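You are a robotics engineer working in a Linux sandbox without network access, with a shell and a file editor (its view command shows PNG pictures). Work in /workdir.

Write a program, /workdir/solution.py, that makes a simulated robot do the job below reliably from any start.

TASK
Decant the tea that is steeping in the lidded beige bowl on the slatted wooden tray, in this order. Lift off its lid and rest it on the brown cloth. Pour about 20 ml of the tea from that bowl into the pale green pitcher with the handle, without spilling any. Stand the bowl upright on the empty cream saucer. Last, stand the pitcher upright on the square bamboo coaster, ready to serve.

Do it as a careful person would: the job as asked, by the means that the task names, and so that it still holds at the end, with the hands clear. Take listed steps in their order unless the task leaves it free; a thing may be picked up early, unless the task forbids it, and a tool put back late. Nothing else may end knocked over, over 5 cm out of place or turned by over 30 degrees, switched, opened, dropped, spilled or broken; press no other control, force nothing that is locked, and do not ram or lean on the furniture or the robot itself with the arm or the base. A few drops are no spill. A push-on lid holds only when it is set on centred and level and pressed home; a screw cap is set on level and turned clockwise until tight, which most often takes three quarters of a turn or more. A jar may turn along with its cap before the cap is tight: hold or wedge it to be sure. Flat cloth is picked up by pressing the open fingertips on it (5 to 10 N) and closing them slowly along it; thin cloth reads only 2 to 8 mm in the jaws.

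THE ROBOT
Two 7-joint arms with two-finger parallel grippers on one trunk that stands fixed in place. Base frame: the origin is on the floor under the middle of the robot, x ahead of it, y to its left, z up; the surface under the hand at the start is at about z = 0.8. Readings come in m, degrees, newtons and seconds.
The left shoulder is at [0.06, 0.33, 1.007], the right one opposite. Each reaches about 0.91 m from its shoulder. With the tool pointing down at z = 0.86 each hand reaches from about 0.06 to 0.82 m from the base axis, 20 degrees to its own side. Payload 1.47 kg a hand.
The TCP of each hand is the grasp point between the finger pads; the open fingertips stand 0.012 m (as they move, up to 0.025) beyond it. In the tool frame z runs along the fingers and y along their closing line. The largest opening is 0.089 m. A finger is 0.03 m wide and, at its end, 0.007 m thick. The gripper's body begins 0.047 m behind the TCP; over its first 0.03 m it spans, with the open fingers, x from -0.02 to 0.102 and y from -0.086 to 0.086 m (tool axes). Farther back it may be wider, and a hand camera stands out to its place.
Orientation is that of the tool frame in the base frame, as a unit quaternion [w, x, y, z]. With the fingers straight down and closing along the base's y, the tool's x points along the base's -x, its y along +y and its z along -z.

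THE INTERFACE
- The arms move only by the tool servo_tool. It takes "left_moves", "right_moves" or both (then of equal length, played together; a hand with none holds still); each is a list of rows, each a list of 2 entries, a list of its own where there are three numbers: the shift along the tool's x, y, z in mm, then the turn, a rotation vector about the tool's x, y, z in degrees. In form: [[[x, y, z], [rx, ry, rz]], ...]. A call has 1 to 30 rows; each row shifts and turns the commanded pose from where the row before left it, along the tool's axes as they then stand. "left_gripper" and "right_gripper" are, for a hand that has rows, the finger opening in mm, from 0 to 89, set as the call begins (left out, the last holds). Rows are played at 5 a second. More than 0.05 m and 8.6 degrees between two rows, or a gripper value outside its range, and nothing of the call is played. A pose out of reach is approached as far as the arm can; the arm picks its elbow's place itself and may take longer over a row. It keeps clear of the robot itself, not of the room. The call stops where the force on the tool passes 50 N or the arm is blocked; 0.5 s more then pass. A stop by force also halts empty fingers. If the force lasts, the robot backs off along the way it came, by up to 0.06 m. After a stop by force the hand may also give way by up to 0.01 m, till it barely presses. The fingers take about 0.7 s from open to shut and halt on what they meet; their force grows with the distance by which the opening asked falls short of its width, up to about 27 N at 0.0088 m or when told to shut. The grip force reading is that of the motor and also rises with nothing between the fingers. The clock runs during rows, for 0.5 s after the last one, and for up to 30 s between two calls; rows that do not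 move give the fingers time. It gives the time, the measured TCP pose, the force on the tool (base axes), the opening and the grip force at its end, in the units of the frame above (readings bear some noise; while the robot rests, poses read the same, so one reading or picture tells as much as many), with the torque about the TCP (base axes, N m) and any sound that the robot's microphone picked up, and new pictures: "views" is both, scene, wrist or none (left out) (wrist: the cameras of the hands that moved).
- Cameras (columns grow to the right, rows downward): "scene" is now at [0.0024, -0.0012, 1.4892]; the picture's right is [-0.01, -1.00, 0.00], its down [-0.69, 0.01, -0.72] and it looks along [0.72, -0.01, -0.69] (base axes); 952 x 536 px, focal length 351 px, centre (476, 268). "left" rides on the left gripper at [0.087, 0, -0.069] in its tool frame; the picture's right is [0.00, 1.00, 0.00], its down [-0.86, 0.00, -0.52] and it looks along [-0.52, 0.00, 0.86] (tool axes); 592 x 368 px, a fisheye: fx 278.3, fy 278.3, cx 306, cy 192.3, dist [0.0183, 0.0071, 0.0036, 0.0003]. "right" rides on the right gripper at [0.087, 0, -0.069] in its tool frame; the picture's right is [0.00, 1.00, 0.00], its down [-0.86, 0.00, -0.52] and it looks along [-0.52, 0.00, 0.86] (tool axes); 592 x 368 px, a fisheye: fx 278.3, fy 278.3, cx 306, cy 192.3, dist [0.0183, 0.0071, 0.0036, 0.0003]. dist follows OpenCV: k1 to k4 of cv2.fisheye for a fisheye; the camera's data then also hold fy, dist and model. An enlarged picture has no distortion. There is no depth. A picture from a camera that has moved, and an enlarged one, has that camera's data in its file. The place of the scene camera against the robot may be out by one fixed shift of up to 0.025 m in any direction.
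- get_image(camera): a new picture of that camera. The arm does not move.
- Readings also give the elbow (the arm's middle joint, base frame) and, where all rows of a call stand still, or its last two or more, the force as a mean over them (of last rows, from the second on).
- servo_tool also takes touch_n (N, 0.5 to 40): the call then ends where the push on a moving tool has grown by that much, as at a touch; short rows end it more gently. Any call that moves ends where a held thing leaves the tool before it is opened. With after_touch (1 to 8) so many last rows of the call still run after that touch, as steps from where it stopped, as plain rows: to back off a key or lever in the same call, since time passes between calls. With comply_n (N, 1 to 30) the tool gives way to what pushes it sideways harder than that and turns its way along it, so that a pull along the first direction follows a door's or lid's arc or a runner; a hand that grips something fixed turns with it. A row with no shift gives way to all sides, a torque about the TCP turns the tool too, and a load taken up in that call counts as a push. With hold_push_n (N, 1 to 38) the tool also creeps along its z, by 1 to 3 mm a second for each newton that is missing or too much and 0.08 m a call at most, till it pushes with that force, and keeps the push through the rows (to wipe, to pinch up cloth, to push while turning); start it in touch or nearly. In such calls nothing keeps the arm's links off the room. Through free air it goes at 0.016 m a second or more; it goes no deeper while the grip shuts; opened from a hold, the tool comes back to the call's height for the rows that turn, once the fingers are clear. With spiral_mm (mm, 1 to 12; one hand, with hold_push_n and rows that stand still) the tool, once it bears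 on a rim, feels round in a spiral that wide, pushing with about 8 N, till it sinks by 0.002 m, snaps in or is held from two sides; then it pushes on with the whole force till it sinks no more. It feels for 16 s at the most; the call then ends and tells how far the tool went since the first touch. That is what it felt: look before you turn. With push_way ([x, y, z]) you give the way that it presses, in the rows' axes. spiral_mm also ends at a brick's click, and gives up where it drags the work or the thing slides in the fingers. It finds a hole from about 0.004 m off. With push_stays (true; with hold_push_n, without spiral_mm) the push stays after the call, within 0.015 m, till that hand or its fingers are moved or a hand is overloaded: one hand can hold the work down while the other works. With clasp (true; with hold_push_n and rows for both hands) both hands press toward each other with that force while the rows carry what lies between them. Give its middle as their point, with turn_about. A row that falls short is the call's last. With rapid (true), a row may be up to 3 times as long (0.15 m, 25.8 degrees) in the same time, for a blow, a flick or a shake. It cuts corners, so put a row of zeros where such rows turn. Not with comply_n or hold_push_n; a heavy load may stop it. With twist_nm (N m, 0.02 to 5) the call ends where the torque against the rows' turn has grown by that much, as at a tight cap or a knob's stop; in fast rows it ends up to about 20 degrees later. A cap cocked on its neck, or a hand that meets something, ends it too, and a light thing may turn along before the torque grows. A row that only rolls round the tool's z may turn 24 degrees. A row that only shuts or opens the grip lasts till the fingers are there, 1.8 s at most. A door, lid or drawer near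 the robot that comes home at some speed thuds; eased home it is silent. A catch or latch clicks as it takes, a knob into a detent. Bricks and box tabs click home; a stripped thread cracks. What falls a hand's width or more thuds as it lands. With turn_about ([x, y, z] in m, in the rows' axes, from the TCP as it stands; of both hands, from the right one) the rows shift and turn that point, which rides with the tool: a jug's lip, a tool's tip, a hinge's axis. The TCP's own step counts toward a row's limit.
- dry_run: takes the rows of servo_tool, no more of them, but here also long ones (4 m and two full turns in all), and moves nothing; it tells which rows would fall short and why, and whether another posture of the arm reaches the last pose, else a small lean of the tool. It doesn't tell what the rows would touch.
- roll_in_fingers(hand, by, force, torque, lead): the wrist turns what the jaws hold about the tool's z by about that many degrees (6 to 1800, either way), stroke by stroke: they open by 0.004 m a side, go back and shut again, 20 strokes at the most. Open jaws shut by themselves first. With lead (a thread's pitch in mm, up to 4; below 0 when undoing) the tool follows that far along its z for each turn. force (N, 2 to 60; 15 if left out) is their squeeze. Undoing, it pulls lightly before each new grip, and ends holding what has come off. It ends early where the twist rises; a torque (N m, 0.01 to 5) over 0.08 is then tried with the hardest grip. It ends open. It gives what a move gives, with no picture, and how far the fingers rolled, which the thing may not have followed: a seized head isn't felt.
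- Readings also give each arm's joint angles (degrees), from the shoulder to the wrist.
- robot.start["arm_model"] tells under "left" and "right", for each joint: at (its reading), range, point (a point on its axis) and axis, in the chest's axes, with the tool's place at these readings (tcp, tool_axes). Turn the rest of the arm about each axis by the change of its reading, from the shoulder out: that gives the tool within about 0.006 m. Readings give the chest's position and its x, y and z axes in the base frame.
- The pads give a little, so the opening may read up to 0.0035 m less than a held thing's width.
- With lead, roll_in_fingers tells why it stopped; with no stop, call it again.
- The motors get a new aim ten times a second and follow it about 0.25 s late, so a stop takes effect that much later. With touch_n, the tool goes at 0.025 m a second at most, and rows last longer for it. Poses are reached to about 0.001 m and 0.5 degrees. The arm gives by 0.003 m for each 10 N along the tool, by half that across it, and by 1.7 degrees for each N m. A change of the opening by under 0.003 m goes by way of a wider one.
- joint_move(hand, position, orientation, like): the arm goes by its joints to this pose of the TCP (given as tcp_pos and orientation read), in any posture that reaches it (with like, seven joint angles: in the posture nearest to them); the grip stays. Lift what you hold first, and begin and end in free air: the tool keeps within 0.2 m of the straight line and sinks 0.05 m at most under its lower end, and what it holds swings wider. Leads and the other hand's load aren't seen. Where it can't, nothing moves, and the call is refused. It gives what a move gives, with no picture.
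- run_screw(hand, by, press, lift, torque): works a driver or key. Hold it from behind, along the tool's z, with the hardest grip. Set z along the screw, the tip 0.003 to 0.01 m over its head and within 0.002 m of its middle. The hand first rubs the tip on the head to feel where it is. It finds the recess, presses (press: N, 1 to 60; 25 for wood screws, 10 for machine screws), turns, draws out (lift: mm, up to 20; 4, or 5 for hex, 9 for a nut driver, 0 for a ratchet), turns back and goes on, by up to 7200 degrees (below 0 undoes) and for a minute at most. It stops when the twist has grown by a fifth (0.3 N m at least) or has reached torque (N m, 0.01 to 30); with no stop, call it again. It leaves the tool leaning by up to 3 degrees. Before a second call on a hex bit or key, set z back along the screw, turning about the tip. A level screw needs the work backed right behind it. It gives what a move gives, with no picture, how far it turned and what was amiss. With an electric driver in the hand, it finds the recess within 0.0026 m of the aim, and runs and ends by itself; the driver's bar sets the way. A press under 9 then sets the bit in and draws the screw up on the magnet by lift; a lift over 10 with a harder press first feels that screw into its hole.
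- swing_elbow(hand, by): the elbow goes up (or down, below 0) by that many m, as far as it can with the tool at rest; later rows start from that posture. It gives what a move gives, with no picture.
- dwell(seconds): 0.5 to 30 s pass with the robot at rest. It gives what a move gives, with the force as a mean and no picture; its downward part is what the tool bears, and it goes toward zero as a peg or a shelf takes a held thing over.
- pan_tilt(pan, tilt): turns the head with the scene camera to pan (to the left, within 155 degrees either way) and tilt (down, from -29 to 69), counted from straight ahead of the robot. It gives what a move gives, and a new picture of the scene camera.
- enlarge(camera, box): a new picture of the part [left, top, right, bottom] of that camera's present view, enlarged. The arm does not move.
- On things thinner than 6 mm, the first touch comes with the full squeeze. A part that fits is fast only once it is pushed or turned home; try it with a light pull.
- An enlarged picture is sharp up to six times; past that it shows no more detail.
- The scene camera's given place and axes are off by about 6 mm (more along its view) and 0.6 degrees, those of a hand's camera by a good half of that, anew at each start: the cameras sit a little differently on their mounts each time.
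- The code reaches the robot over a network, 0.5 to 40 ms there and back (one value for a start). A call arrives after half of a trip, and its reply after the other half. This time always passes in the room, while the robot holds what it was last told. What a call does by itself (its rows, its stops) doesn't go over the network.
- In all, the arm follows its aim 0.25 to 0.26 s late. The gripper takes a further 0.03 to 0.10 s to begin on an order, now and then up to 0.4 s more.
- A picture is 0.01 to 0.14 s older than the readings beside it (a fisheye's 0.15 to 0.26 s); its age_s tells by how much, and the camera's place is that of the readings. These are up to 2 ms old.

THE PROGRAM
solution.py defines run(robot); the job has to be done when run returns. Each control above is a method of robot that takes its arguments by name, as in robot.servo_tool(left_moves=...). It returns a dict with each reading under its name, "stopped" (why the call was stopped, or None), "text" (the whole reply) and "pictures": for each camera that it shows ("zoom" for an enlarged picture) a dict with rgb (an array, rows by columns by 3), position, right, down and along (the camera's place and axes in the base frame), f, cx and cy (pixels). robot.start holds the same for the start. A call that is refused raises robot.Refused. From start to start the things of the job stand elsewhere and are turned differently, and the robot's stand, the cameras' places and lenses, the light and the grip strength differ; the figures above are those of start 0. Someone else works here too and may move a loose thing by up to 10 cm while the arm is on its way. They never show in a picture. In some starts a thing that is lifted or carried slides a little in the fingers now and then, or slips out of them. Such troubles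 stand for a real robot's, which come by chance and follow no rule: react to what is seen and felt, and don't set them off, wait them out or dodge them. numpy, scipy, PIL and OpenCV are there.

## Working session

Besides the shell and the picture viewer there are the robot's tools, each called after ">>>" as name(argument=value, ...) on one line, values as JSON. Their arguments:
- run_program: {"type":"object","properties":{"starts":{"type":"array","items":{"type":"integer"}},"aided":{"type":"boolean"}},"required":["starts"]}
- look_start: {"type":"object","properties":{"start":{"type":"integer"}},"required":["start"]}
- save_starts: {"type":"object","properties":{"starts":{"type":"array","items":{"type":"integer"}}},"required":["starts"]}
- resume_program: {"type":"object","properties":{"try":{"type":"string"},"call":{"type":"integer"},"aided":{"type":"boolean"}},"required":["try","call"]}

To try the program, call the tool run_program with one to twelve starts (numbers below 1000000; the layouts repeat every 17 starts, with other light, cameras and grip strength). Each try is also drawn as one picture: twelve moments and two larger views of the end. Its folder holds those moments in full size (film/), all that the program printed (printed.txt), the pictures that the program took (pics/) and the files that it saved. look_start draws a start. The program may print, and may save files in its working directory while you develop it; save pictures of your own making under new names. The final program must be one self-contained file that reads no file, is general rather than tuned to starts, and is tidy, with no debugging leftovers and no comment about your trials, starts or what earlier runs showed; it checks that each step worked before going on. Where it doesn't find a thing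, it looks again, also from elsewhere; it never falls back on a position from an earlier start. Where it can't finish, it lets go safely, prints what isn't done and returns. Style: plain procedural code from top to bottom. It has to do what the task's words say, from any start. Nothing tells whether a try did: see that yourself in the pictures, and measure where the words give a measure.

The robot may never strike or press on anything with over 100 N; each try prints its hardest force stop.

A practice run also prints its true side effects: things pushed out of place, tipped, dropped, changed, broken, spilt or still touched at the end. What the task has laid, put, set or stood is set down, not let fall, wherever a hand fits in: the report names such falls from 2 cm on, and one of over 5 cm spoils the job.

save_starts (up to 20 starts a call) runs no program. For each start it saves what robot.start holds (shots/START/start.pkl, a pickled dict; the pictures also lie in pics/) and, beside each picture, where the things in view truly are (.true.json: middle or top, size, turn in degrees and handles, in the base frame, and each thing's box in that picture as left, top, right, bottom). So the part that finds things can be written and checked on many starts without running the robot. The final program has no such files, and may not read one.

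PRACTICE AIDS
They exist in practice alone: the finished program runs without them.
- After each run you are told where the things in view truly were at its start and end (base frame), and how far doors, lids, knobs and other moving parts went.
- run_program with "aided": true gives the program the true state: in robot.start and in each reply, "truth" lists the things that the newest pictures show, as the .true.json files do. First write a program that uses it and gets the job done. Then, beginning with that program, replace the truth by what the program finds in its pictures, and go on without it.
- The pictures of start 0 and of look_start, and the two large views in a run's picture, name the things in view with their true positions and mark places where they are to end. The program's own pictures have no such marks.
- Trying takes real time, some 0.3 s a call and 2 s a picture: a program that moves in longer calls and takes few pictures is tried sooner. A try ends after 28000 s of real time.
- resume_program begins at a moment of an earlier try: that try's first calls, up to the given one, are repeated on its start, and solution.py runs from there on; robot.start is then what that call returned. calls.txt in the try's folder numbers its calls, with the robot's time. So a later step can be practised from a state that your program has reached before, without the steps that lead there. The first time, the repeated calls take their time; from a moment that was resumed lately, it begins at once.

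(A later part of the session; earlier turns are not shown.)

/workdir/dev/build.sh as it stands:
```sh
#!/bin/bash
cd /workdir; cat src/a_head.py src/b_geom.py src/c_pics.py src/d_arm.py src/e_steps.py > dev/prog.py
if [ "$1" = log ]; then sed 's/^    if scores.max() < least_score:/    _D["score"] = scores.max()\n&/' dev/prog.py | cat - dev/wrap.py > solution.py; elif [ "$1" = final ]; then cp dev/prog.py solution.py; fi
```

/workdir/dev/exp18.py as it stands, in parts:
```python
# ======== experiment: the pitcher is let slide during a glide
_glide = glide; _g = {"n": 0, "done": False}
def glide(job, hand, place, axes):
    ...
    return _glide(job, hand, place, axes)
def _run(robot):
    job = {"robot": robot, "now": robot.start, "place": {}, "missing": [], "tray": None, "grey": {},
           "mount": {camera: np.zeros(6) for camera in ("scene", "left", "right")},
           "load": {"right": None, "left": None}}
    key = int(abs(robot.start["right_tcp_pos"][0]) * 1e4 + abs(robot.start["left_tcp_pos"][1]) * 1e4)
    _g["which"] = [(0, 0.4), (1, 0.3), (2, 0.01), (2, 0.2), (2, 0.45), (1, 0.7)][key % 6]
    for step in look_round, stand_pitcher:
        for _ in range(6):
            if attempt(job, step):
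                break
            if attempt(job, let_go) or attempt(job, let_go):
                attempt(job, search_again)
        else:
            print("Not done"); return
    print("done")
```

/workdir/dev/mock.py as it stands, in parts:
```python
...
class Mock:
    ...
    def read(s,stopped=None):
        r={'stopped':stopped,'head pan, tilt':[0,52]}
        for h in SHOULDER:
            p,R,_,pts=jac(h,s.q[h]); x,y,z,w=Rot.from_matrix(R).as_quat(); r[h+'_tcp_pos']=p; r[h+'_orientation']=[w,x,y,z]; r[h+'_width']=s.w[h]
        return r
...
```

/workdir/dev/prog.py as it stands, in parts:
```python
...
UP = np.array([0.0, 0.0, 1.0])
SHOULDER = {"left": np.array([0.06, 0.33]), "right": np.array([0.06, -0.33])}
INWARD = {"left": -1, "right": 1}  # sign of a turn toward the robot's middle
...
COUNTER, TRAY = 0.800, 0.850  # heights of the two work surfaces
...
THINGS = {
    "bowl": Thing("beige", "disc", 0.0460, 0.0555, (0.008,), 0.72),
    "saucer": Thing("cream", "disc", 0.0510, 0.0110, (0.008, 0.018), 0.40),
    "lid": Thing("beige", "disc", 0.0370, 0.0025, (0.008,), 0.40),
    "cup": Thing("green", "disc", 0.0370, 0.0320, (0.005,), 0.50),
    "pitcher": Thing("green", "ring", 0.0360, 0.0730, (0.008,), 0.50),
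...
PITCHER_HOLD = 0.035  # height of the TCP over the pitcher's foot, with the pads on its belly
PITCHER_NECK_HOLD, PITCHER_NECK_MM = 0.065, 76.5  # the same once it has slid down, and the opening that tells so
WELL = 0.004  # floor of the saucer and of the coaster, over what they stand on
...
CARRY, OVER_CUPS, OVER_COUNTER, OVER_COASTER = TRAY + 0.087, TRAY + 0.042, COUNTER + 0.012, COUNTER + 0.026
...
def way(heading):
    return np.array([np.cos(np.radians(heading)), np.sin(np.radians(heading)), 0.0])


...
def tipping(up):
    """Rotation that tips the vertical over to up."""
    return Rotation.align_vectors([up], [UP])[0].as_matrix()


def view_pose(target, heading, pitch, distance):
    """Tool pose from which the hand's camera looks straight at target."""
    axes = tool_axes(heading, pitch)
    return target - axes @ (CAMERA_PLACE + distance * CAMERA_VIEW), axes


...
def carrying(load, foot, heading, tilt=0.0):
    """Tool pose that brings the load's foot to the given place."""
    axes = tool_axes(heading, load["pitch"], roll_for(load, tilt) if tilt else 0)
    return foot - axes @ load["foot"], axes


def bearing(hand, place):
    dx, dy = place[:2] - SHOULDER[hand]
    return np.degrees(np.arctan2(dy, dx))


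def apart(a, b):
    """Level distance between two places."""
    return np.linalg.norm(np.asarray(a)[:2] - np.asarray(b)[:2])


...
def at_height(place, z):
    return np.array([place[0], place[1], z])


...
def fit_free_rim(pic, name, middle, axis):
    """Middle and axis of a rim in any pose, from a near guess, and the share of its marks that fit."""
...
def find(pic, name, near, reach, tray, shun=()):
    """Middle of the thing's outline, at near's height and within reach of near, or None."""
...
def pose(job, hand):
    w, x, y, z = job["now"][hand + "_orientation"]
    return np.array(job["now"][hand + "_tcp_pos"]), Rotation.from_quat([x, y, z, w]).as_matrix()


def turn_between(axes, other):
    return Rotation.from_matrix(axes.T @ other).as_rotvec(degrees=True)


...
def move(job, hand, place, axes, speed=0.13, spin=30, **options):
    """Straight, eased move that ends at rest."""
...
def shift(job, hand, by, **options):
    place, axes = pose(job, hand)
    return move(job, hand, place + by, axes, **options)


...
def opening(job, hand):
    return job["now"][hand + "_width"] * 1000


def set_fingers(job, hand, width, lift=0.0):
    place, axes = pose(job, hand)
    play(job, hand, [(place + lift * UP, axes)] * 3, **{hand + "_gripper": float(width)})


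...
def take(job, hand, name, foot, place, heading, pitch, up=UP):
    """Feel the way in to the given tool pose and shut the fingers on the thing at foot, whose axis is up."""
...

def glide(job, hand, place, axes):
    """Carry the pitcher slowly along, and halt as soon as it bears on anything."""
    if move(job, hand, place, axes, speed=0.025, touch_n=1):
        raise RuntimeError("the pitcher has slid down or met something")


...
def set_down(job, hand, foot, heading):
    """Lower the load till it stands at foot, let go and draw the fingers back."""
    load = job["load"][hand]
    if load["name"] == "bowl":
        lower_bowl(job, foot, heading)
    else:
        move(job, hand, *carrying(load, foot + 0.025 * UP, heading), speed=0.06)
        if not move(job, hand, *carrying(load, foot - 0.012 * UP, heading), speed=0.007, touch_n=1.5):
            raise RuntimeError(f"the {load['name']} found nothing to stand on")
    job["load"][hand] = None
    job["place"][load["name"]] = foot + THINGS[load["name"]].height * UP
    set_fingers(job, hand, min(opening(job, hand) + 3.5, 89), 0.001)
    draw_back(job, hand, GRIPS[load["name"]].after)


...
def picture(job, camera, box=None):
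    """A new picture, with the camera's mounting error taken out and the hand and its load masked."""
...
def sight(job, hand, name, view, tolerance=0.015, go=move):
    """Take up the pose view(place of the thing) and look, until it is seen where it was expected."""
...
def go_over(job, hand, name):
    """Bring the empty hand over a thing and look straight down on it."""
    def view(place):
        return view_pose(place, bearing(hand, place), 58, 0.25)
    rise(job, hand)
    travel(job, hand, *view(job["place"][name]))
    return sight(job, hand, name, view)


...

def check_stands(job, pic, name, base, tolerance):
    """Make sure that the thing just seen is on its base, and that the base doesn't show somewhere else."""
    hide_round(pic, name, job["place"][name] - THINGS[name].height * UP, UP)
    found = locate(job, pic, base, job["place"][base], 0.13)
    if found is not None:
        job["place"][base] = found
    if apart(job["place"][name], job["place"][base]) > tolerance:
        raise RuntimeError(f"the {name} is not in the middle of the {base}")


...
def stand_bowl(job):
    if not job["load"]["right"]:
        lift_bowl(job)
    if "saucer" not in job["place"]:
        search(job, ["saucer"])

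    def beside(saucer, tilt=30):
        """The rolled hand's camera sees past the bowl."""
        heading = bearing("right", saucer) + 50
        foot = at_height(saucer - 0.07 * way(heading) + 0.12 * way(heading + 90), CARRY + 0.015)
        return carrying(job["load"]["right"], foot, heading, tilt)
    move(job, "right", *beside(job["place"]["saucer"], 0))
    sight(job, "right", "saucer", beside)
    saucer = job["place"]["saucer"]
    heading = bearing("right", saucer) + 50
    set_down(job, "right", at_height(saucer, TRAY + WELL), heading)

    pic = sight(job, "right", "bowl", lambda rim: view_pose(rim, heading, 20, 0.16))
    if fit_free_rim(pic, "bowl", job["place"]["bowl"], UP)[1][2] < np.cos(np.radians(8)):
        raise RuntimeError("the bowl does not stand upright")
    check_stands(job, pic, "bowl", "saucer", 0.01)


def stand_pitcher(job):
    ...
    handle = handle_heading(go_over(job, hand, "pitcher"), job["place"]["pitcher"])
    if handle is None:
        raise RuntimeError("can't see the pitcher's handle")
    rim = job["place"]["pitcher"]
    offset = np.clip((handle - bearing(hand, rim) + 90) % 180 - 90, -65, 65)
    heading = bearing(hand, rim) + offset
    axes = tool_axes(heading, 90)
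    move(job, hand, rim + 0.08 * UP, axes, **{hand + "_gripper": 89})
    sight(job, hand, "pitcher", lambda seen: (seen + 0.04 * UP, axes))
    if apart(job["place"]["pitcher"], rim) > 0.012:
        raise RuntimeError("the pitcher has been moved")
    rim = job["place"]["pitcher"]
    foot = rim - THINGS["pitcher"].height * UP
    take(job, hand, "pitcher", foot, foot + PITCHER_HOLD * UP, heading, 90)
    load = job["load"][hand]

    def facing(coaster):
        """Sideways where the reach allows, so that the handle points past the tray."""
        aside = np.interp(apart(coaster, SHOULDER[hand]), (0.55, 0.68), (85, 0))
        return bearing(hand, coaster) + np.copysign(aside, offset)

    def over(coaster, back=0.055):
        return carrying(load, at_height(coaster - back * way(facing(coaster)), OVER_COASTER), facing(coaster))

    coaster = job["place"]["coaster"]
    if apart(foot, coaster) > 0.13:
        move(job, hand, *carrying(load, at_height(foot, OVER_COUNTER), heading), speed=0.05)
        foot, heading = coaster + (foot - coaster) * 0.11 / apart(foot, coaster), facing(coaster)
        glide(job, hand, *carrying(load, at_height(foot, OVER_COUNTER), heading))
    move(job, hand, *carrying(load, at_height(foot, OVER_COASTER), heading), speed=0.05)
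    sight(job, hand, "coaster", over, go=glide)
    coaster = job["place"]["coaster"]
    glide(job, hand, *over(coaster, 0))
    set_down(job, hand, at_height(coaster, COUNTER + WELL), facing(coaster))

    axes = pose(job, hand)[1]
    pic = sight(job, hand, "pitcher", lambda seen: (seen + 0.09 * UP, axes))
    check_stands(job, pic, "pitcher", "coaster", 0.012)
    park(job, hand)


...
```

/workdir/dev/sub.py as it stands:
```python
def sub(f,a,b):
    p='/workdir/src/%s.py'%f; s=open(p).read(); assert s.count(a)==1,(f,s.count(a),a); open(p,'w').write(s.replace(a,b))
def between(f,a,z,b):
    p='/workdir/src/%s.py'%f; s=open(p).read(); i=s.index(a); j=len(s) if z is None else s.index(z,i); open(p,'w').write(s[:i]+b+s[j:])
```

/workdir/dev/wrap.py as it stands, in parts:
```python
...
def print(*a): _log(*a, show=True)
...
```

View /workdir/dev/m.png

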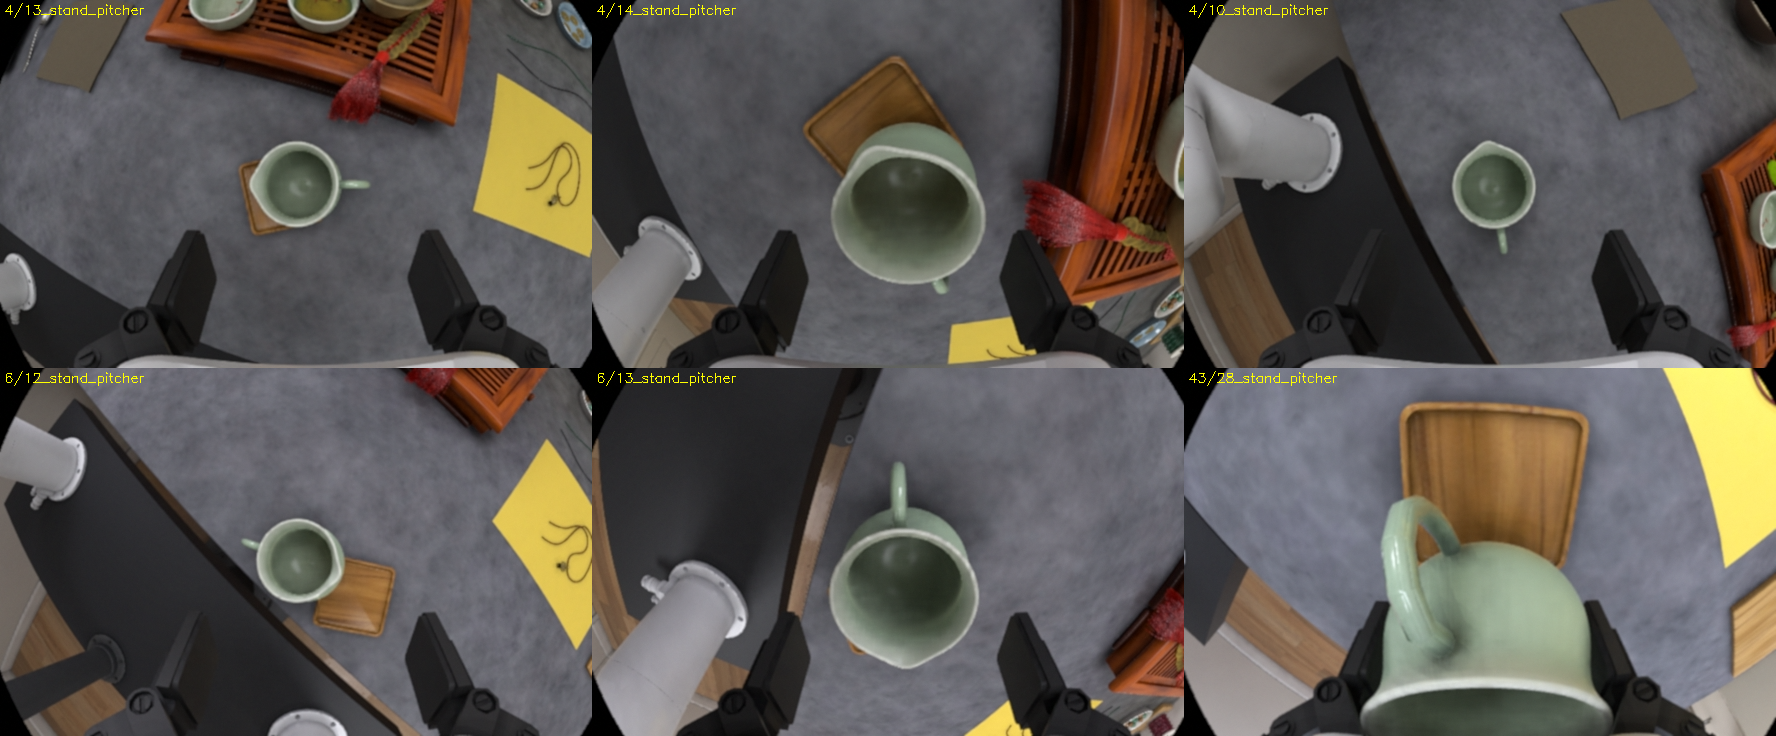

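```bash
cd /workdir; dev/build.sh none; cat > dev/pt.py <<'EOF'
import sys,glob,pickle
sys.path.insert(0,'/workdir/dev')
from prog import *
class R:
    def __init__(s,z): s.z=z
    def get_image(s,camera): 
        r=dict(s.z); r['rgb']=cv2.imdecode(s.z['rgb'],1); return {'pictures':{camera:r}}
def load(f):
    z=pickle.load(open(f,'rb'))
    if z['cam']=='scene' or z['job']['load'][z['cam']]: return None
    job=dict(z['job'],robot=R(z),now=z['read'])
    return z,job,picture(job,z['cam'])
for d in sorted(sum([glob.glob(a) for a in sys.argv[1:]],[])):
    prev=None
    for f in sorted(glob.glob(d+'/*_stand_pitcher.pkl')):
        try: o=load(f)
        except Exception as e: print(f,e); break
        if not o: continue
        z,job,pic=o; p,A=pose(job,z['cam']); t=z['truth'].get('tea pitcher')
        if t is None: continue
        if A[2,2]>-0.99: prev=pic; continue
        if p[2]>0.93: continue
        rim=job['place']['pitcher']
        lev=find(pic,'pitcher',rim,0.13,job['tray'])
        m,ax,sh=fit_free_rim(pic,'pitcher',lev if lev is not None else rim,UP)
        c=np.array(t['centre'])-0.0135*way(t['yaw'])
        print(f[5:-18],'true tilt',t['tilt'],'fit %.1f'%np.degrees(np.arccos(ax[2])),np.round(np.degrees(A.T@ax)[:2],1),'share %.2f'%sh,'err',np.round((m-0.0365*ax-c)*1000@A,1),'level err',None if lev is None else np.round((lev-0.0365*UP-c)*1000@A,1))
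EOF
python dev/pt.py 'runs/073*' 'runs/072*' 'runs/06[15]*' 'runs/05[25]*'
```

```text
052_start210/33 true tilt 0 fit 0.2 [0.1 0. ] share 0.88 err [ 0.8  0.2 -1.4] level err [ 0.1 -0.1  0.5]
052_start213/34 true tilt 0 fit 0.3 [ 0.3 -0.4] share 0.89 err [-0.2 -0.4 -1.4] level err [-0.7 -0.5  0.5]
052_start214/28 true tilt 0 fit 0.5 [ 0.7 -0.4] share 0.88 err [ 1.3 -0.1 -1.6] level err [-0.5  0.5  0.5]
052_start215/27 true tilt 0 fit 0.2 [0.1 0.1] share 0.86 err [ 0.5  0.1 -1.4] level err [-0.2 -0.2  0.5]
052_start216/35 true tilt 0 fit 0.8 [0.2 1.1] share 0.90 err [ 1.5 -0.  -1.8] level err [0.3 0.9 0.5]
052_start217/38 true tilt 0 fit 0.2 [ 0.2 -0. ] share 0.90 err [-1.4 -0.4 -1.5] level err [-2.3 -0.5  0.5]
052_start218/26 true tilt 0 fit 0.2 [-0.2  0. ] share 0.88 err [ 0.4 -0.4 -1.7] level err [-1.4  0.3  0.5]
052_start219/27 true tilt 0 fit 0.0 [ 0.1 -0.1] share 0.90 err [-0.3 -0.2 -1.5] level err [-1.2 -0.4  0.5]
052_start220/28 true tilt 0 fit 0.2 [ 0.1 -0.4] share 0.88 err [ 1.6  0.5 -2. ] level err [-0.5  1.3  0.5]
055_start46/27 true tilt 0 fit 0.8 [0.6 0.2] share 0.89 err [ 1.3 -0.2 -1.2] level err [ 1.1 -0.1  0.5]
055_start55/28 true tilt 0 fit 0.3 [0.3 0.2] share 0.88 err [ 1.4  0.4 -1.6] level err [-0.1  1.1  0.5]
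055_start56/27 true tilt 0 fit 0.3 [ 0.1 -0.5] share 0.85 err [ 0.5  0.3 -1.7] level err [-1.4  0.8  0.5]
055_start61/27 true tilt 0 fit 0.5 [ 0.3 -0.5] share 0.89 err [ 1.2 -0.6 -1.6] level err [-0.7  0.   0.5]
055_start62/27 true tilt 0 fit 0.4 [ 0.5 -0.4] share 0.86 err [ 0.6 -0.3 -2.1] level err [-1.3  0.6  0.5]
055_start67/27 true tilt 0 fit 0.4 [0.3 0. ] share 0.89 err [ 1.8  0.2 -1.6] level err [1.2 0.2 0.5]
055_start68/27 true tilt 0 fit 0.2 [ 0.5 -0.3] share 0.92 err [-1.1  0.4 -1. ] level err [-1.8  0.4  0.5]
061_start0/26 true tilt 0 fit 0.6 [ 0.7 -0. ] share 0.88 err [-0.6 -0.1 -0.7] level err [-0.6 -0.2  0.5]
061_start10/27 true tilt 0 fit 0.9 [ 0.5 -0.7] share 0.88 err [ 1.4 -0.  -1.2] level err [ 1.2 -0.4  0.5]
061_start2/27 true tilt 0 fit 1.2 [1.1 0.3] share 0.89 err [-1.7 -0.2 -1.5] level err [-1.6  0.2  0.5]
061_start3/41 true tilt 0 fit 0.5 [0.1 0.1] share 0.89 err [ 1.6  0.3 -0.9] level err [0.9 0.7 0.5]
061_start6/46 true tilt 0 fit 0.4 [ 0.1 -0.2] share 0.88 err [ 0.9 -0.6 -0.9] level err [ 0.4 -0.9  0.5]
061_start8/27 true tilt 0 fit 1.0 [-0.5  1.3] share 0.86 err [ 2.8  0.1 -1.4] level err [1.1 0.1 0.5]
072_start215/28 true tilt 0 fit 0.3 [0.1 0.1] share 0.88 err [ 0.2  0.2 -1.7] level err [-1.2 -0.6  0.5]
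072_start306/28 true tilt 0 fit 0.2 [ 0.1 -0.1] share 0.89 err [-0.4 -0.5 -2. ] level err [-1.4 -0.8  0.5]
072_start43/27 true tilt 0 fit 0.2 [-0.1  0. ] share 0.90 err [-1.2 -0.1 -1.6] level err [-2.2  0.3  0.5]
072_start56/27 true tilt 0 fit 0.3 [-0.3 -0.1] share 0.84 err [ 0.4  0.  -1.2] level err [-1.   0.2  0.5]
072_start61/27 true tilt 0 fit 0.5 [ 0.4 -0.6] share 0.88 err [ 1.   0.1 -1.7] level err [-0.8  0.7  0.5]
072_start67/27 true tilt 0 fit 0.3 [0.3 0.1] share 0.88 err [ 2.   0.3 -1.4] level err [1.3 0.3 0.5]
073_start0/09 true tilt 0 fit 0.7 [ 0.6 -0.3] share 0.91 err [-0.   0.  -1.1] level err [-0.2 -0.2  0.5]
073_start0/12 true tilt 6 fit 5.5 [-5.6 -0. ] share 0.85 err [ 1.4 -0.4 -1.9] level err [-6.6  1.1  5.5]
073_start1/10 true tilt 0 fit 0.5 [ 0.2 -0.4] share 0.90 err [-0.7 -0.5 -1.5] level err [-1.3 -1.   0.5]
073_start1/13 true tilt 16 fit 16.3 [ 1.7 16. ] share 0.88 err [-1.   0.4 -1. ] level err [-9.1  6.9  6.5]
073_start1/15 true tilt 14 fit 14.2 [ 1.7 13.9] share 0.89 err [-0.2 -0.1 -0.3] level err [-8.8  4.6  6.5]
073_start2/10 true tilt 0 fit 0.8 [0.7 0.6] share 0.88 err [-1.3 -0.1 -1.5] level err [-1.6  0.3  0.5]
073_start2/12 true tilt 0 fit 0.4 [ 0.4 -0.2] share 0.85 err [ 0.3  0.2 -1.3] level err [-2.  -0.6  4.5]
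073_start3/10 true tilt 0 fit 0.4 [-0.1  0.2] share 0.89 err [ 2.1  0.3 -1.8] level err [1.  0.8 0.5]
073_start3/12 true tilt 0 fit 0.4 [-0.2  0.6] share 0.89 err [ 1.9  0.2 -2. ] level err [-0.3 -0.5  0.5]
073_start3/15 true tilt 10 fit 10.5 [10.2 -1.5] share 0.88 err [ 0.6 -0.1  0.6] level err [-6.2 -0.5  6.5]
073_start3/17 true tilt 10 fit 10.7 [10.7 -1.1] share 0.89 err [0.4 0.1 0.8] level err [-5.7  0.   6.5]
073_start3/19 true tilt 10 fit 10.2 [10.3 -1.3] share 0.88 err [0.9 0.2 0.6] level err [-6.  -0.1  6.5]
073_start3/21 true tilt 10 fit 10.2 [ 9.9 -1.3] share 0.89 err [1.  0.1 0.5] level err [-6.1 -0.3  6.5]
073_start4/11 true tilt 0 fit 0.6 [ 0.6 -0.3] share 0.89 err [ 0.8 -0.1 -1. ] level err [ 0.5 -0.3  0.5]
073_start4/14 true tilt 7 fit 7.8 [ 6.2 -4.8] share 0.88 err [ 1.  -0.6  1.2] level err [-7.5  0.7  9.5]
073_start4/16 true tilt 7 fit 7.5 [ 5.6 -4.7] share 0.88 err [ 1.1 -0.7  0.9] level err [-9.  -0.2  9.5]
073_start4/18 true tilt 7 fit 7.6 [ 5.9 -4.9] share 0.88 err [ 1.  -0.6  1.2] level err [-7.7  0.5  9.5]
073_start4/20 true tilt 7 fit 8.0 [ 6.2 -4.8] share 0.85 err [ 0.8 -0.5  0.7] level err [-10.1  -0.2   9.5]
073_start4/22 true tilt 7 fit 7.7 [ 6.  -4.7] share 0.88 err [ 1.  -0.6  1.4] level err [-7.3  0.4  9.5]
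073_start5/10 true tilt 0 fit 0.2 [ 0.1 -0.3] share 0.89 err [ 0.3  0.  -1.6] level err [-1.1  0.7  0.5]
073_start5/13 true tilt 6 fit 6.5 [6.5 1.3] share 0.88 err [ 0.4 -0.4  0.7] level err [-9.6 -0.7  8.5]
073_start5/15 true tilt 6 fit 6.7 [6.6 1. ] share 0.85 err [0.2 0.  0.9] level err [-9.8  1.1  8.5]
073_start5/17 true tilt 6 fit 6.9 [6.9 1.5] share 0.89 err [-0.  -0.2  0.6] level err [-10.   -0.2   8.5]
073_start5/19 true tilt 6 fit 6.7 [6.6 1.3] share 0.86 err [ 0.1 -0.2  0.7] level err [-10.2  -0.4   8.5]
073_start5/21 true tilt 6 fit 7.1 [7. 2.] share 0.84 err [-0.  -0.3  0.6] level err [-10.1  -0.1   8.5]
073_start6/11 true tilt 0 fit 0.4 [ 0.5 -0.5] share 0.86 err [ 0.3 -0.2 -1.8] level err [-0.4 -0.5  0.5]
073_start6/13 true tilt 12 fit 12.6 [12.5 -2.4] share 0.89 err [-0.7  0.5 -4.2] level err [ 7.1 -1.1  1.5]
073_start6/17 true tilt 5 fit 4.8 [ 3.9 -2.6] share 0.90 err [-0.4 -0.1 -2.3] level err [ 1.5 -1.9  1.5]
073_start8/10 true tilt 0 fit 1.0 [-0.6  1. ] share 0.86 err [ 2.  -0.3 -2.2] level err [-0.6 -0.9  0.5]
073_start8/12 true tilt 0 fit 0.2 [-0.1  0.1] share 0.89 err [-0.9 -0.2 -1.5] level err [-1.8 -0.1  0.5]
```

```bash
cd /workdir; cp -r src dev/src_073; python - <<'EOF'
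exec(open('/workdir/dev/sub.py').read())
sub('d_arm','''def glide(job, hand, place, axes):
    """Carry the pitcher slowly along, and halt as soon as it bears on anything."""
    if move(job, hand, place, axes, speed=0.025, touch_n=1):
        raise RuntimeError("the pitcher has slid down or met something")
''','''def glide(job, hand, foot, heading):
    """Lift the pitcher to the height of foot, carry it there slowly, and halt as soon as it bears on anything.

    Over the coaster's edge, where it can't be stood for a new hold, it is lifted free and carried on.
    """
    load = job["load"][hand]
    for _ in range(3):
        short = carrying(load, foot, heading)[0][2] - pose(job, hand)[0][2]
        if short > 0.004:
            shift(job, hand, short * UP, speed=0.04)
        if not move(job, hand, *carrying(load, foot, heading), speed=0.025, touch_n=1):
            return
        place = pose(job, hand)[0]
        if apart(place, job["place"]["coaster"]) > 0.1:
            break
        load["foot"][2] = min(place[2] - COUNTER - WELL, PITCHER_NECK_HOLD)
    raise RuntimeError("the pitcher has slid down or met something")
''')
sub('d_arm','foot - 0.012 * UP, heading), speed=0.007','foot - 0.035 * UP, heading), speed=0.007')
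sub('d_arm','''def check_stands(job''','''def check_upright(job, pic, name, tolerance):
    if fit_free_rim(pic, name, job["place"][name], UP)[1][2] < np.cos(np.radians(tolerance)):
        raise RuntimeError(f"the {name} does not stand upright")


def check_stands(job''')
sub('e_steps','''    if fit_free_rim(pic, "bowl", job["place"]["bowl"], UP)[1][2] < np.cos(np.radians(8)):
        raise RuntimeError("the bowl does not stand upright")
''','''    check_upright(job, pic, "bowl", 8)
''')
sub('e_steps','''    sight(job, hand, "pitcher", lambda seen: (seen + 0.04 * UP, axes))
    if apart(job["place"]["pitcher"], rim) > 0.012:
        raise RuntimeError("the pitcher has been moved")
    rim = job["place"]["pitcher"]
    foot = rim - THINGS["pitcher"].height * UP
    take(job, hand, "pitcher", foot, foot + PITCHER_HOLD * UP, heading, 90)
    load = job["load"][hand]
''','''    move(job, hand, rim + 0.04 * UP, axes)
    rim, up, share = fit_free_rim(picture(job, hand), "pitcher", rim, UP)
    if share < 0.65 or apart(job["place"]["pitcher"], rim) > 0.012:
        raise RuntimeError("the pitcher has been moved")
    foot = rim - THINGS["pitcher"].height * up
    move(job, hand, rim + 0.025 * up, tipping(up) @ axes, speed=0.05)
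    take(job, hand, "pitcher", foot, foot + PITCHER_HOLD * up, heading, 90, up)
''')
sub('e_steps','''        return carrying(load, at_height(coaster - back * way(facing(coaster)), OVER_COASTER), facing(coaster))
''','''        return at_height(coaster - back * way(facing(coaster)), OVER_COASTER), facing(coaster)
''')
sub('e_steps','''        move(job, hand, *carrying(load, at_height(foot, OVER_COUNTER), heading), speed=0.05)
        foot, heading = coaster + (foot - coaster) * 0.11 / apart(foot, coaster), facing(coaster)
        glide(job, hand, *carrying(load, at_height(foot, OVER_COUNTER), heading))
    move(job, hand, *carrying(load, at_height(foot, OVER_COASTER), heading), speed=0.05)
''','''        beside = coaster + (foot - coaster) * 0.11 / apart(foot, coaster)
        glide(job, hand, at_height(beside, OVER_COUNTER), facing(coaster))
''')
EOF
dev/build.sh none
cat > dev/pt2.py <<'EOF'
exec(open('/workdir/dev/pt.py').read().split('for d in')[0])
for d in sorted(sum([glob.glob(a) for a in sys.argv[1:]],[])):
    out=[]
    for f in sorted(glob.glob(d+'/*_stand_pitcher.pkl')):
        try: o=load(f)
        except Exception as e: break
        if not o: continue
        z,job,pic=o; p,A=pose(job,z['cam']); t=z['truth'].get('tea pitcher')
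        if t is None or A[2,2]>-0.99: continue
        rim=job['place']['pitcher']
        if p[2]>0.93: rim=find(pic,'pitcher',rim,0.13,job['tray'])
        if rim is None: continue
        m,ax,sh=fit_free_rim(pic,'pitcher',rim,UP)
        c=np.array(t['centre'])-0.0135*way(t['yaw'])
        out.append('%s t%d/%.1f s%.2f e%.1f'%('F' if p[2]>0.93 else 'P',t['tilt'],np.degrees(np.arccos(ax[2])),sh,apart(m-0.0365*ax,c)*1000))
    if out: print(d[5:],' | '.join(out))
EOF
python dev/pt2.py 'runs/07[23]*' 'runs/06[15]*' 'runs/05[25]*' 'runs/04*' 'runs/03[58]*'
```

```text
035_start55 P t0/0.3 s0.88 e1.6 | F t0/0.8 s0.89 e0.6
035_start56 P t0/0.4 s0.86 e1.2 | F t0/0.7 s0.90 e1.3
035_start61 P t0/0.5 s0.88 e1.3 | F t0/0.9 s0.89 e1.1
035_start62 P t0/0.4 s0.88 e0.7 | F t0/0.8 s0.89 e0.5
035_start67 P t0/0.5 s0.88 e2.0 | F t0/1.3 s0.85 e0.3
035_start69 P t0/0.3 s0.91 e1.9 | F t0/0.3 s0.89 e1.5
035_start70 P t0/1.1 s0.90 e1.9 | F t0/0.1 s0.91 e0.7
038_start67 P t0/0.4 s0.89 e1.2 | F t6/4.9 s0.89 e0.6 | F t6/5.3 s0.88 e0.6 | P t6/5.6 s0.83 e0.6 | F t0/1.2 s0.88 e0.4
044_start60 P t0/0.1 s0.90 e0.9 | F t0/0.3 s0.91 e1.9
044_start61 P t0/0.7 s0.88 e1.9 | F t0/0.6 s0.89 e1.6
044_start63 P t0/0.7 s0.88 e1.3 | F t0/0.1 s0.89 e0.9
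044_start69 P t0/0.4 s0.90 e1.7 | F t0/0.3 s0.91 e1.9
052_start210 P t0/0.2 s0.88 e0.9 | F t0/0.6 s0.89 e0.7
052_start213 P t0/0.3 s0.89 e0.4 | F t0/0.7 s0.89 e1.0
052_start214 P t0/0.5 s0.88 e1.3 | F t0/0.5 s0.89 e1.6
052_start215 P t0/0.3 s0.86 e0.4 | F t0/0.8 s0.89 e0.9
052_start216 P t0/0.8 s0.89 e1.5 | F t0/0.4 s0.90 e1.1
052_start217 P t0/0.2 s0.91 e1.4 | F t0/0.2 s0.89 e1.3
052_start218 P t0/0.2 s0.86 e0.5 | F t0/0.1 s0.89 e0.7
052_start219 P t0/0.1 s0.90 e0.3 | F t0/0.5 s0.90 e2.2
052_start220 P t0/0.2 s0.88 e1.6 | F t0/0.9 s0.88 e1.1
055_start46 P t0/0.8 s0.89 e1.3 | F t0/0.5 s0.89 e1.5
055_start55 P t0/0.3 s0.88 e1.5 | F t0/0.4 s0.90 e1.5
055_start56 P t0/0.3 s0.85 e0.6 | F t5/5.1 s0.88 e0.7
055_start61 P t0/0.5 s0.89 e1.3 | F t0/0.8 s0.89 e1.7
055_start62 P t0/0.4 s0.86 e0.7 | F t0/1.1 s0.88 e0.6
055_start67 P t0/0.4 s0.88 e1.8 | F t0/1.4 s0.89 e0.7
055_start68 P t0/0.2 s0.92 e1.2 | F t0/0.6 s0.91 e1.3
061_start0 P t0/0.7 s0.89 e0.6 | F t0/0.0 s0.90 e1.0
061_start10 P t0/0.9 s0.89 e1.4 | F t0/0.9 s0.89 e1.5
061_start2 P t0/1.2 s0.88 e1.7 | F t0/1.0 s0.89 e1.8
061_start3 P t0/0.5 s0.89 e1.6 | F t0/1.0 s0.89 e1.8
061_start6 P t0/0.4 s0.88 e1.1 | F t0/0.6 s0.90 e0.4
061_start8 P t0/1.0 s0.86 e2.8 | F t0/0.6 s0.90 e1.0
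072_start215 P t0/0.3 s0.84 e0.3 | F t0/1.3 s0.90 e0.8
072_start306 P t0/0.1 s0.89 e0.6 | F t0/0.4 s0.90 e0.7
072_start43 P t0/0.2 s0.90 e1.2 | F t0/0.2 s0.91 e1.0
072_start56 P t0/0.3 s0.84 e0.4 | F t0/0.5 s0.89 e0.7
072_start61 P t0/0.5 s0.88 e1.1 | F t0/0.5 s0.90 e1.0
072_start67 P t0/0.3 s0.88 e2.0 | F t0/1.3 s0.88 e0.3
073_start0 P t0/0.6 s0.90 e0.0 | P t6/5.5 s0.85 e1.4 | F t0/0.4 s0.89 e1.5
073_start1 P t0/0.5 s0.90 e0.8 | P t16/16.3 s0.88 e1.0 | P t14/14.2 s0.89 e0.2 | F t0/0.8 s0.90 e1.4
073_start2 P t0/0.8 s0.88 e1.3 | P t0/0.5 s0.85 e0.3 | F t0/0.6 s0.90 e0.9
073_start3 P t0/0.4 s0.89 e2.1 | P t0/0.5 s0.90 e1.9 | P t10/10.4 s0.88 e0.7 | P t10/10.7 s0.89 e0.5 | P t10/10.2 s0.89 e0.9 | P t10/10.2 s0.89 e1.0
073_start4 P t0/0.5 s0.89 e0.9 | P t7/7.6 s0.88 e1.3 | P t7/7.5 s0.89 e1.3 | P t7/7.6 s0.88 e1.2 | P t7/8.0 s0.85 e0.9 | P t7/7.7 s0.88 e1.2
073_start5 P t0/0.2 s0.89 e0.3 | P t6/6.5 s0.88 e0.6 | P t6/6.8 s0.85 e0.2 | P t6/6.9 s0.89 e0.1 | P t6/6.7 s0.88 e0.2 | P t6/7.1 s0.86 e0.3
073_start6 P t0/0.4 s0.86 e0.4 | P t12/12.6 s0.89 e0.8 | F t5/5.9 s0.91 e1.6 | P t5/4.7 s0.90 e0.4 | F t0/0.7 s0.89 e1.6
073_start8 P t0/1.0 s0.86 e2.0 | P t0/0.2 s0.89 e0.9 | F t0/0.2 s0.91 e1.0
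```

```bash
cd /workdir; grep -E "^(84.2|88.1|89.6)" runs/073_start5/log.txt | cut -c1-200; echo; for d in runs/07[23]* runs/06[15]* runs/05[25]*; do grep "stand_pitcher/park/rise" $d/log.txt | tail -1 | cut -c1-110; done
```

```text
84.2 stand_pitcher/sight r [279.8, -305.6, 912.4] [-93.0, -64.0, 59.0, 150.0, -129.0, -82.0, 172.0] [-0.4, -0.4, 0.6] 0.0889 0.0  
84.2    picture 13 stand_pitcher/sight/picture right
84.2    find pitcher [273.7, -294.7, 873.0] score 0.60 err [-4.4, 8.6]
84.2 stand_pitcher: the pitcher has been moved
84.2 ===== let_go
88.1 let_go/draw_back/shift r [280.8, -306.1, 984.3] [-94.0, -63.0, 51.0, 140.0, -137.0, -91.0, 175.0] [0.0, -0.4, 0.2] 0.0889 0.0  
89.6 let_go/park/rise/shift r [281.0, -307.7, 1022.9] [-96.0, -61.0, 47.0, 134.0, -140.0, -95.0, 175.0] [0.4, 0.8, 0.0] 0.0889 0.1  
89.6 let_go: the right hand fell short of its aim
89.6 ===== let_go

191.7 stand_pitcher/park/rise/shift r [323.8, -237.9, 1030.3] [-18.0, -46.0, 26.0, 140.0, 19.0, 83.0, 64.0] [0
198.9 stand_pitcher/park/rise/shift r [407.0, -231.8, 1030.4] [6.0, -23.0, 9.0, 129.0, 4.0, 74.0, -88.0] [0.7,
199.7 stand_pitcher/park/rise/shift r [422.3, -575.3, 1030.0] [6.0, -10.0, -37.0, 115.0, -6.0, 73.0, -79.0] [-
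189.4 stand_pitcher/park/rise/shift r [274.2, -328.0, 1030.3] [-26.0, -58.0, 16.0, 148.0, 14.0, 89.0, 67.0] [0
199.4 stand_pitcher/park/rise/shift r [471.6, -278.8, 1029.5] [-7.0, -13.0, 12.0, 120.0, 3.0, 73.0, -88.0] [-0
199.2 stand_pitcher/park/rise/shift r [298.1, -80.1, 1030.4] [31.0, -27.0, 12.0, 131.0, 6.0, 75.0, -90.0] [-0.
119.8 stand_pitcher/park/rise/shift r [407.2, -232.5, 1029.8] [-8.0, -25.0, 20.0, 129.0, 8.0, 74.0, 77.0] [-0.
141.2 stand_pitcher/park/rise/shift r [234.1, -216.9, 1029.8] [53.0, -58.0, -12.0, 148.0, -10.0, 89.0, -71.0] 
119.6 stand_pitcher/park/rise/shift r [433.5, -129.1, 1031.4] [12.0, -11.0, 15.0, 118.0, 3.0, 73.0, -87.0] [-0
162.6 stand_pitcher/park/rise/shift r [269.4, -197.0, 1031.0] [58.0, -50.0, -18.0, 144.0, -13.0, 85.0, -69.0] 
122.0 stand_pitcher/park/rise/shift r [438.7, -306.3, 1030.5] [25.0, -21.0, -19.0, 126.0, -7.0, 74.0, -79.0] [
188.7 stand_pitcher/park/rise/shift r [407.2, -232.9, 1030.6] [5.0, -24.0, 9.0, 129.0, 4.0, 74.0, -89.0] [0.4,
187.0 stand_pitcher/park/rise/shift r [472.5, -277.7, 1030.0] [-5.0, -12.0, 11.0, 119.0, 2.0, 73.0, -87.0] [1.
192.0 stand_pitcher/park/rise/shift r [440.8, -125.8, 1029.4] [54.0, -10.0, -24.0, 116.0, -4.0, 73.0, -82.0] [
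240.4 stand_pitcher/park/rise/shift r [470.4, -311.0, 1030.2] [-4.0, -13.0, 6.0, 120.0, 1.0, 72.0, -86.0] [0.7
270.6 stand_pitcher/park/rise/shift r [272.8, -197.0, 1030.6] [22.0, -47.0, 7.0, 144.0, 5.0, 82.0, 79.0] [0.4,
194.1 stand_pitcher/park/rise/shift r [438.0, -292.3, 1029.7] [-24.0, -21.0, 26.0, 126.0, 9.0, 74.0, 76.0] [-0
233.7 stand_pitcher/park/rise/shift r [274.5, -198.9, 1032.0] [22.0, -46.0, 7.0, 144.0, 5.0, 82.0, 79.0] [0.2,
215.9 stand_pitcher/park/rise/shift r [419.4, -574.6, 1030.7] [6.0, -11.0, -37.0, 115.0, -7.0, 73.0, -80.0] [0
187.8 stand_pitcher/park/rise/shift r [470.4, -279.5, 1030.1] [-6.0, -13.0, 12.0, 120.0, 3.0, 72.0, -87.0] [0.
177.9 stand_pitcher/park/rise/shift r [324.6, -239.0, 1029.8] [-19.0, -46.0, 27.0, 140.0, 19.0, 83.0, 64.0] [0
219.5 stand_pitcher/park/rise/shift r [441.1, -325.5, 1028.4] [31.0, -21.0, -26.0, 126.0, -10.0, 74.0, -76.0] 
234.6 stand_pitcher/park/rise/shift r [292.4, -279.2, 1029.5] [35.0, -51.0, -15.0, 145.0, -11.0, 85.0, -70.0] 
186.8 stand_pitcher/park/rise/shift r [335.3, -252.8, 1029.5] [4.0, -39.0, 9.0, 140.0, 6.0, 79.0, -91.0] [-0.2
183.4 stand_pitcher/park/rise/shift r [275.5, -110.9, 1031.4] [7.0, -40.0, 28.0, 136.0, 18.0, 80.0, 66.0] [-0.
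187.0 stand_pitcher/park/rise/shift r [299.5, -79.2, 1030.0] [32.0, -27.0, 12.0, 131.0, 6.0, 74.0, -90.0] [0.2
187.4 stand_pitcher/park/rise/shift r [440.1, -326.1, 1029.9] [32.0, -22.0, -26.0, 126.0, -10.0, 74.0, -76.0] 
187.7 stand_pitcher/park/rise/shift r [427.8, -177.5, 1030.4] [12.0, -16.0, 9.0, 123.0, 3.0, 73.0, -87.0] [0.6
179.1 stand_pitcher/park/rise/shift r [274.4, -328.9, 1029.7] [-27.0, -58.0, 17.0, 148.0, 14.0, 89.0, 66.0] [0
183.4 stand_pitcher/park/rise/shift r [472.7, -277.4, 1029.3] [-4.0, -12.0, 11.0, 119.0, 2.0, 73.0, -87.0] [0.
182.0 stand_pitcher/park/rise/shift r [327.4, -237.8, 1028.6] [-18.0, -45.0, 26.0, 140.0, 18.0, 82.0, 65.0] [0
186.9 stand_pitcher/park/rise/shift r [298.5, -80.6, 1030.6] [32.0, -27.0, 12.0, 132.0, 5.0, 75.0, -90.0] [-0.
186.3 stand_pitcher/park/rise/shift r [408.7, -231.2, 1029.8] [6.0, -23.0, 8.0, 129.0, 4.0, 74.0, -88.0] [0.5,
```

```bash
cd /workdir; ls dev; grep -h "stand_pitcher/go_over/travel" runs/07[23]*/log.txt runs/06[15]*/log.txt runs/05[25]*/log.txt | cut -c1-120 | awk '{print $3,$4,$5,$6,$7,$8,$9,$10,$11,$12,$13}' | sort -t'[' -k2 -n | head -14; python - <<'EOF'
import json,glob,numpy as np
for s in range(17):
    t=json.load(open(glob.glob(f'/workdir/shots/{s}/pics/*scene*.true.json')[0]))
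    t=t if isinstance(t,list) else t.get('things',t)
    d={x['name']:x for x in t}
    f=lambda n:(np.round(d[n]['centre'][:2],3),round(float(np.linalg.norm(np.subtract(d[n]['centre'][:2],[.06,-.33]))),2)) if n in d else None
    print(s,f('tea pitcher'),f('bamboo coaster'))
EOF
```

```text
aided1.py
aided2.py
build.sh
cal0.npy
clear.py
col.py
ev.py
exp1.py
exp10.py
exp11.py
exp12.py
exp13.py
exp14.py
exp15.py
exp16.py
exp17.py
exp18.py
exp2.py
exp3.py
exp4.py
exp5.py
exp6.py
exp7.py
exp8.py
exp9.py
final_051.py
final_067.py
gate.py
geo.py
iksim.py
kin.py
lay.py
lg.sh
lib0.py
lib1.py
m.png
m2.png
mock.py
mock_all.txt
mock_m.txt
mont.py
pk.py
pours.py
prog.py
pt.py
pt2.py
pv.py
reach.py
reg.py
sheet0.png
sheet12.png
sheet6.png
src_021
src_022
src_035
src_039
src_044
src_050
src_061
src_067
src_073
stat.py
sub.py
sv.py
t1.py
t10.py
t11.py
t12.py
t13.py
t14.py
t15.py
t16.py
t17.py
t18.py
t19.py
t2.py
t20.py
t21.py
t22.py
t23.py
t24.py
t25.py
t26.py
t27.py
t28.py
t29.py
t3.py
t4.py
t5.py
t6.py
t7.py
t8.py
t9.py
table.py
vol.py
wid.py
wid2.py
wrap.py
r [232.0, -302.0, 1018.1] [-57.0, -68.0, 8.0, 158.0, -144.0, -76.0, 113.0]
r [232.9, -301.0, 1017.8] [-56.0, -67.0, 8.0, 157.0, -144.0, -76.0, 114.0]
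r [233.1, -300.6, 1018.3] [-56.0, -68.0, 8.0, 157.0, -144.0, -76.0, 114.0]
r [234.0, -301.2, 1017.6] [-57.0, -67.0, 8.0, 157.0, -143.0, -76.0, 113.0]
r [234.7, -160.9, 1018.2] [44.0, -86.0, 1.0, 171.0, 1.0, 62.0, 0.0]
r [238.3, -303.2, 1018.0] [-57.0, -66.0, 9.0, 157.0, -143.0, -75.0, 113.0]
r [242.2, -243.1, 1018.2] [26.0, -99.0, 0.0, 172.0, 0.0, 75.0, 0.0]
r [244.7, -224.7, 1022.3] [29.0, -95.0, 1.0, 171.0, 1.0, 72.0, 0.0]
r [248.1, -38.3, 1018.6] [56.0, -52.0, 1.0, 161.0, 1.0, 38.0, -1.0]
r [255.7, -80.9, 1018.0] [51.0, -61.0, 0.0, 165.0, 1.0, 44.0, -1.0]
r [256.1, -43.6, 1017.7] [55.0, -52.0, 1.0, 161.0, 1.0, 38.0, -1.0]
r [257.3, -81.2, 1018.0] [51.0, -60.0, 0.0, 165.0, 1.0, 43.0, -1.0]
r [261.8, -249.2, 1017.9] [22.0, -94.0, 0.0, 172.0, 0.0, 70.0, 0.0]
r [269.9, -83.5, 1018.8] [50.0, -59.0, 0.0, 164.0, 0.0, 42.0, 0.0]
0 (array([ 0.37 , -0.004]), 0.45) (array([ 0.407, -0.232]), 0.36)
1 (array([0.406, 0.113]), 0.56) (array([ 0.235, -0.218]), 0.21)
2 (array([0.258, 0.004]), 0.39) (array([ 0.442, -0.126]), 0.43)
3 (array([0.404, 0.03 ]), 0.5) (array([ 0.469, -0.311]), 0.41)
4 (array([0.291, 0.133]), 0.52) (array([ 0.426, -0.178]), 0.4)
5 (array([ 0.458, -0.267]), 0.4) (array([ 0.273, -0.329]), 0.21)
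6 (array([ 0.267, -0.052]), 0.35) (array([ 0.272, -0.198]), 0.25)
7 (array([0.298, 0.06 ]), 0.46) (array([ 0.341, -0.099]), 0.36)
8 (array([ 0.34 , -0.031]), 0.41) (array([ 0.438, -0.292]), 0.38)
9 (array([ 0.423, -0.274]), 0.37) (array([ 0.421, -0.574]), 0.44)
10 (array([0.392, 0.028]), 0.49) (array([ 0.472, -0.278]), 0.42)
11 (array([ 0.444, -0.098]), 0.45) (array([ 0.326, -0.238]), 0.28)
12 (array([0.315, 0.162]), 0.55) (array([ 0.441, -0.324]), 0.38)
13 (array([ 0.332, -0.075]), 0.37) (array([ 0.295, -0.279]), 0.24)
14 (array([ 0.379, -0.041]), 0.43) (array([ 0.337, -0.251]), 0.29)
15 (array([0.375, 0.056]), 0.5) (array([ 0.272, -0.112]), 0.3)
16 (array([0.356, 0.202]), 0.61) (array([ 0.298, -0.08 ]), 0.35)
```

```bash
cd /workdir; python - <<'EOF'
exec(open('/workdir/dev/sub.py').read())
sub('d_arm','''    """Bring the empty hand over a thing and look straight down on it."""
    def view(place):
        return view_pose(place, bearing(hand, place), 58, 0.25)
''','''    """Bring the empty hand over a thing and look straight down on it; near the shoulder, the hand turns aside."""
    def view(place):
        aside = np.interp(apart(place, SHOULDER[hand]), (0.25, 0.34), (80, 0))
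        return view_pose(place, bearing(hand, place) + INWARD[hand] * aside, 58, 0.25)
''')
sub('e_steps','''    check_stands(job, pic, "pitcher", "coaster", 0.012)
''','''    check_upright(job, pic, "pitcher", 3)
    check_stands(job, pic, "pitcher", "coaster", 0.012)
''')
s=open('/workdir/dev/exp18.py').read()
a=s.index('_glide = glide'); b=s.index('def _run')
s=s[:a]+'''_move = move; _g = {"n": 0, "done": False}
def move(job, hand, place, axes, **o):
    st = [f.name for f in traceback.extract_stack()]
    if o.get("touch_n") != 1: return _move(job, hand, place, axes, **o)
    k = _g["which"]
    kind = 1 if "sight" in st else (2 if _g.get("sighted") else 0)
    if kind == 1: _g["sighted"] = True
    if not _g["done"] and kind >= k[0]:
        _g["done"] = True
        p, R = pose(job, hand); t = turn_between(R, axes)
        _move(job, hand, p + k[1] * (place - p), R @ Rotation.from_rotvec(k[1] * t, degrees=True).as_matrix(), **o)
        print("INJECT", kind, k)
        hit = _move(job, hand, place, axes, **o, **{hand + "_gripper": 83})
        set_fingers(job, hand, job["load"][hand]["asked"])
        print("hit", hit, "width", opening(job, hand))
        if hit: return True
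    return _move(job, hand, place, axes, **o)
'''+s[b:]
open('/workdir/dev/exp18.py','w').write(s)
EOF
dev/build.sh log; cat dev/exp18.py >> solution.py; python -m pyflakes dev/prog.py 2>&1 | head; sed -n '/^def stand_pitcher/,/^def attempt/p' src/e_steps.py
```

```text
python3.13: No module named pyflakes
def stand_pitcher(job):
    hand = handier(job["place"]["pitcher"], 0.65, job["place"]["coaster"], 0.70)
    if hand == "left":
        park(job, "right")
    handle = handle_heading(go_over(job, hand, "pitcher"), job["place"]["pitcher"])
    if handle is None:
        raise RuntimeError("can't see the pitcher's handle")
    rim = job["place"]["pitcher"]
    offset = np.clip((handle - bearing(hand, rim) + 90) % 180 - 90, -65, 65)
    heading = bearing(hand, rim) + offset
    axes = tool_axes(heading, 90)
    move(job, hand, rim + 0.08 * UP, axes, **{hand + "_gripper": 89})
    move(job, hand, rim + 0.04 * UP, axes)
    rim, up, share = fit_free_rim(picture(job, hand), "pitcher", rim, UP)
    if share < 0.65 or apart(job["place"]["pitcher"], rim) > 0.012:
        raise RuntimeError("the pitcher has been moved")
    foot = rim - THINGS["pitcher"].height * up
    move(job, hand, rim + 0.025 * up, tipping(up) @ axes, speed=0.05)
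    take(job, hand, "pitcher", foot, foot + PITCHER_HOLD * up, heading, 90, up)

    def facing(coaster):
        """Sideways where the reach allows, so that the handle points past the tray."""
        aside = np.interp(apart(coaster, SHOULDER[hand]), (0.55, 0.68), (85, 0))
        return bearing(hand, coaster) + np.copysign(aside, offset)

    def over(coaster, back=0.055):
        return at_height(coaster - back * way(facing(coaster)), OVER_COASTER), facing(coaster)

    coaster = job["place"]["coaster"]
    if apart(foot, coaster) > 0.13:
        beside = coaster + (foot - coaster) * 0.11 / apart(foot, coaster)
        glide(job, hand, at_height(beside, OVER_COUNTER), facing(coaster))
    sight(job, hand, "coaster", over, go=glide)
    coaster = job["place"]["coaster"]
    glide(job, hand, *over(coaster, 0))
    set_down(job, hand, at_height(coaster, COUNTER + WELL), facing(coaster))

    axes = pose(job, hand)[1]
    pic = sight(job, hand, "pitcher", lambda seen: (seen + 0.09 * UP, axes))
    check_upright(job, pic, "pitcher", 3)
    check_stands(job, pic, "pitcher", "coaster", 0.012)
    park(job, hand)


def attempt(job, action):
```

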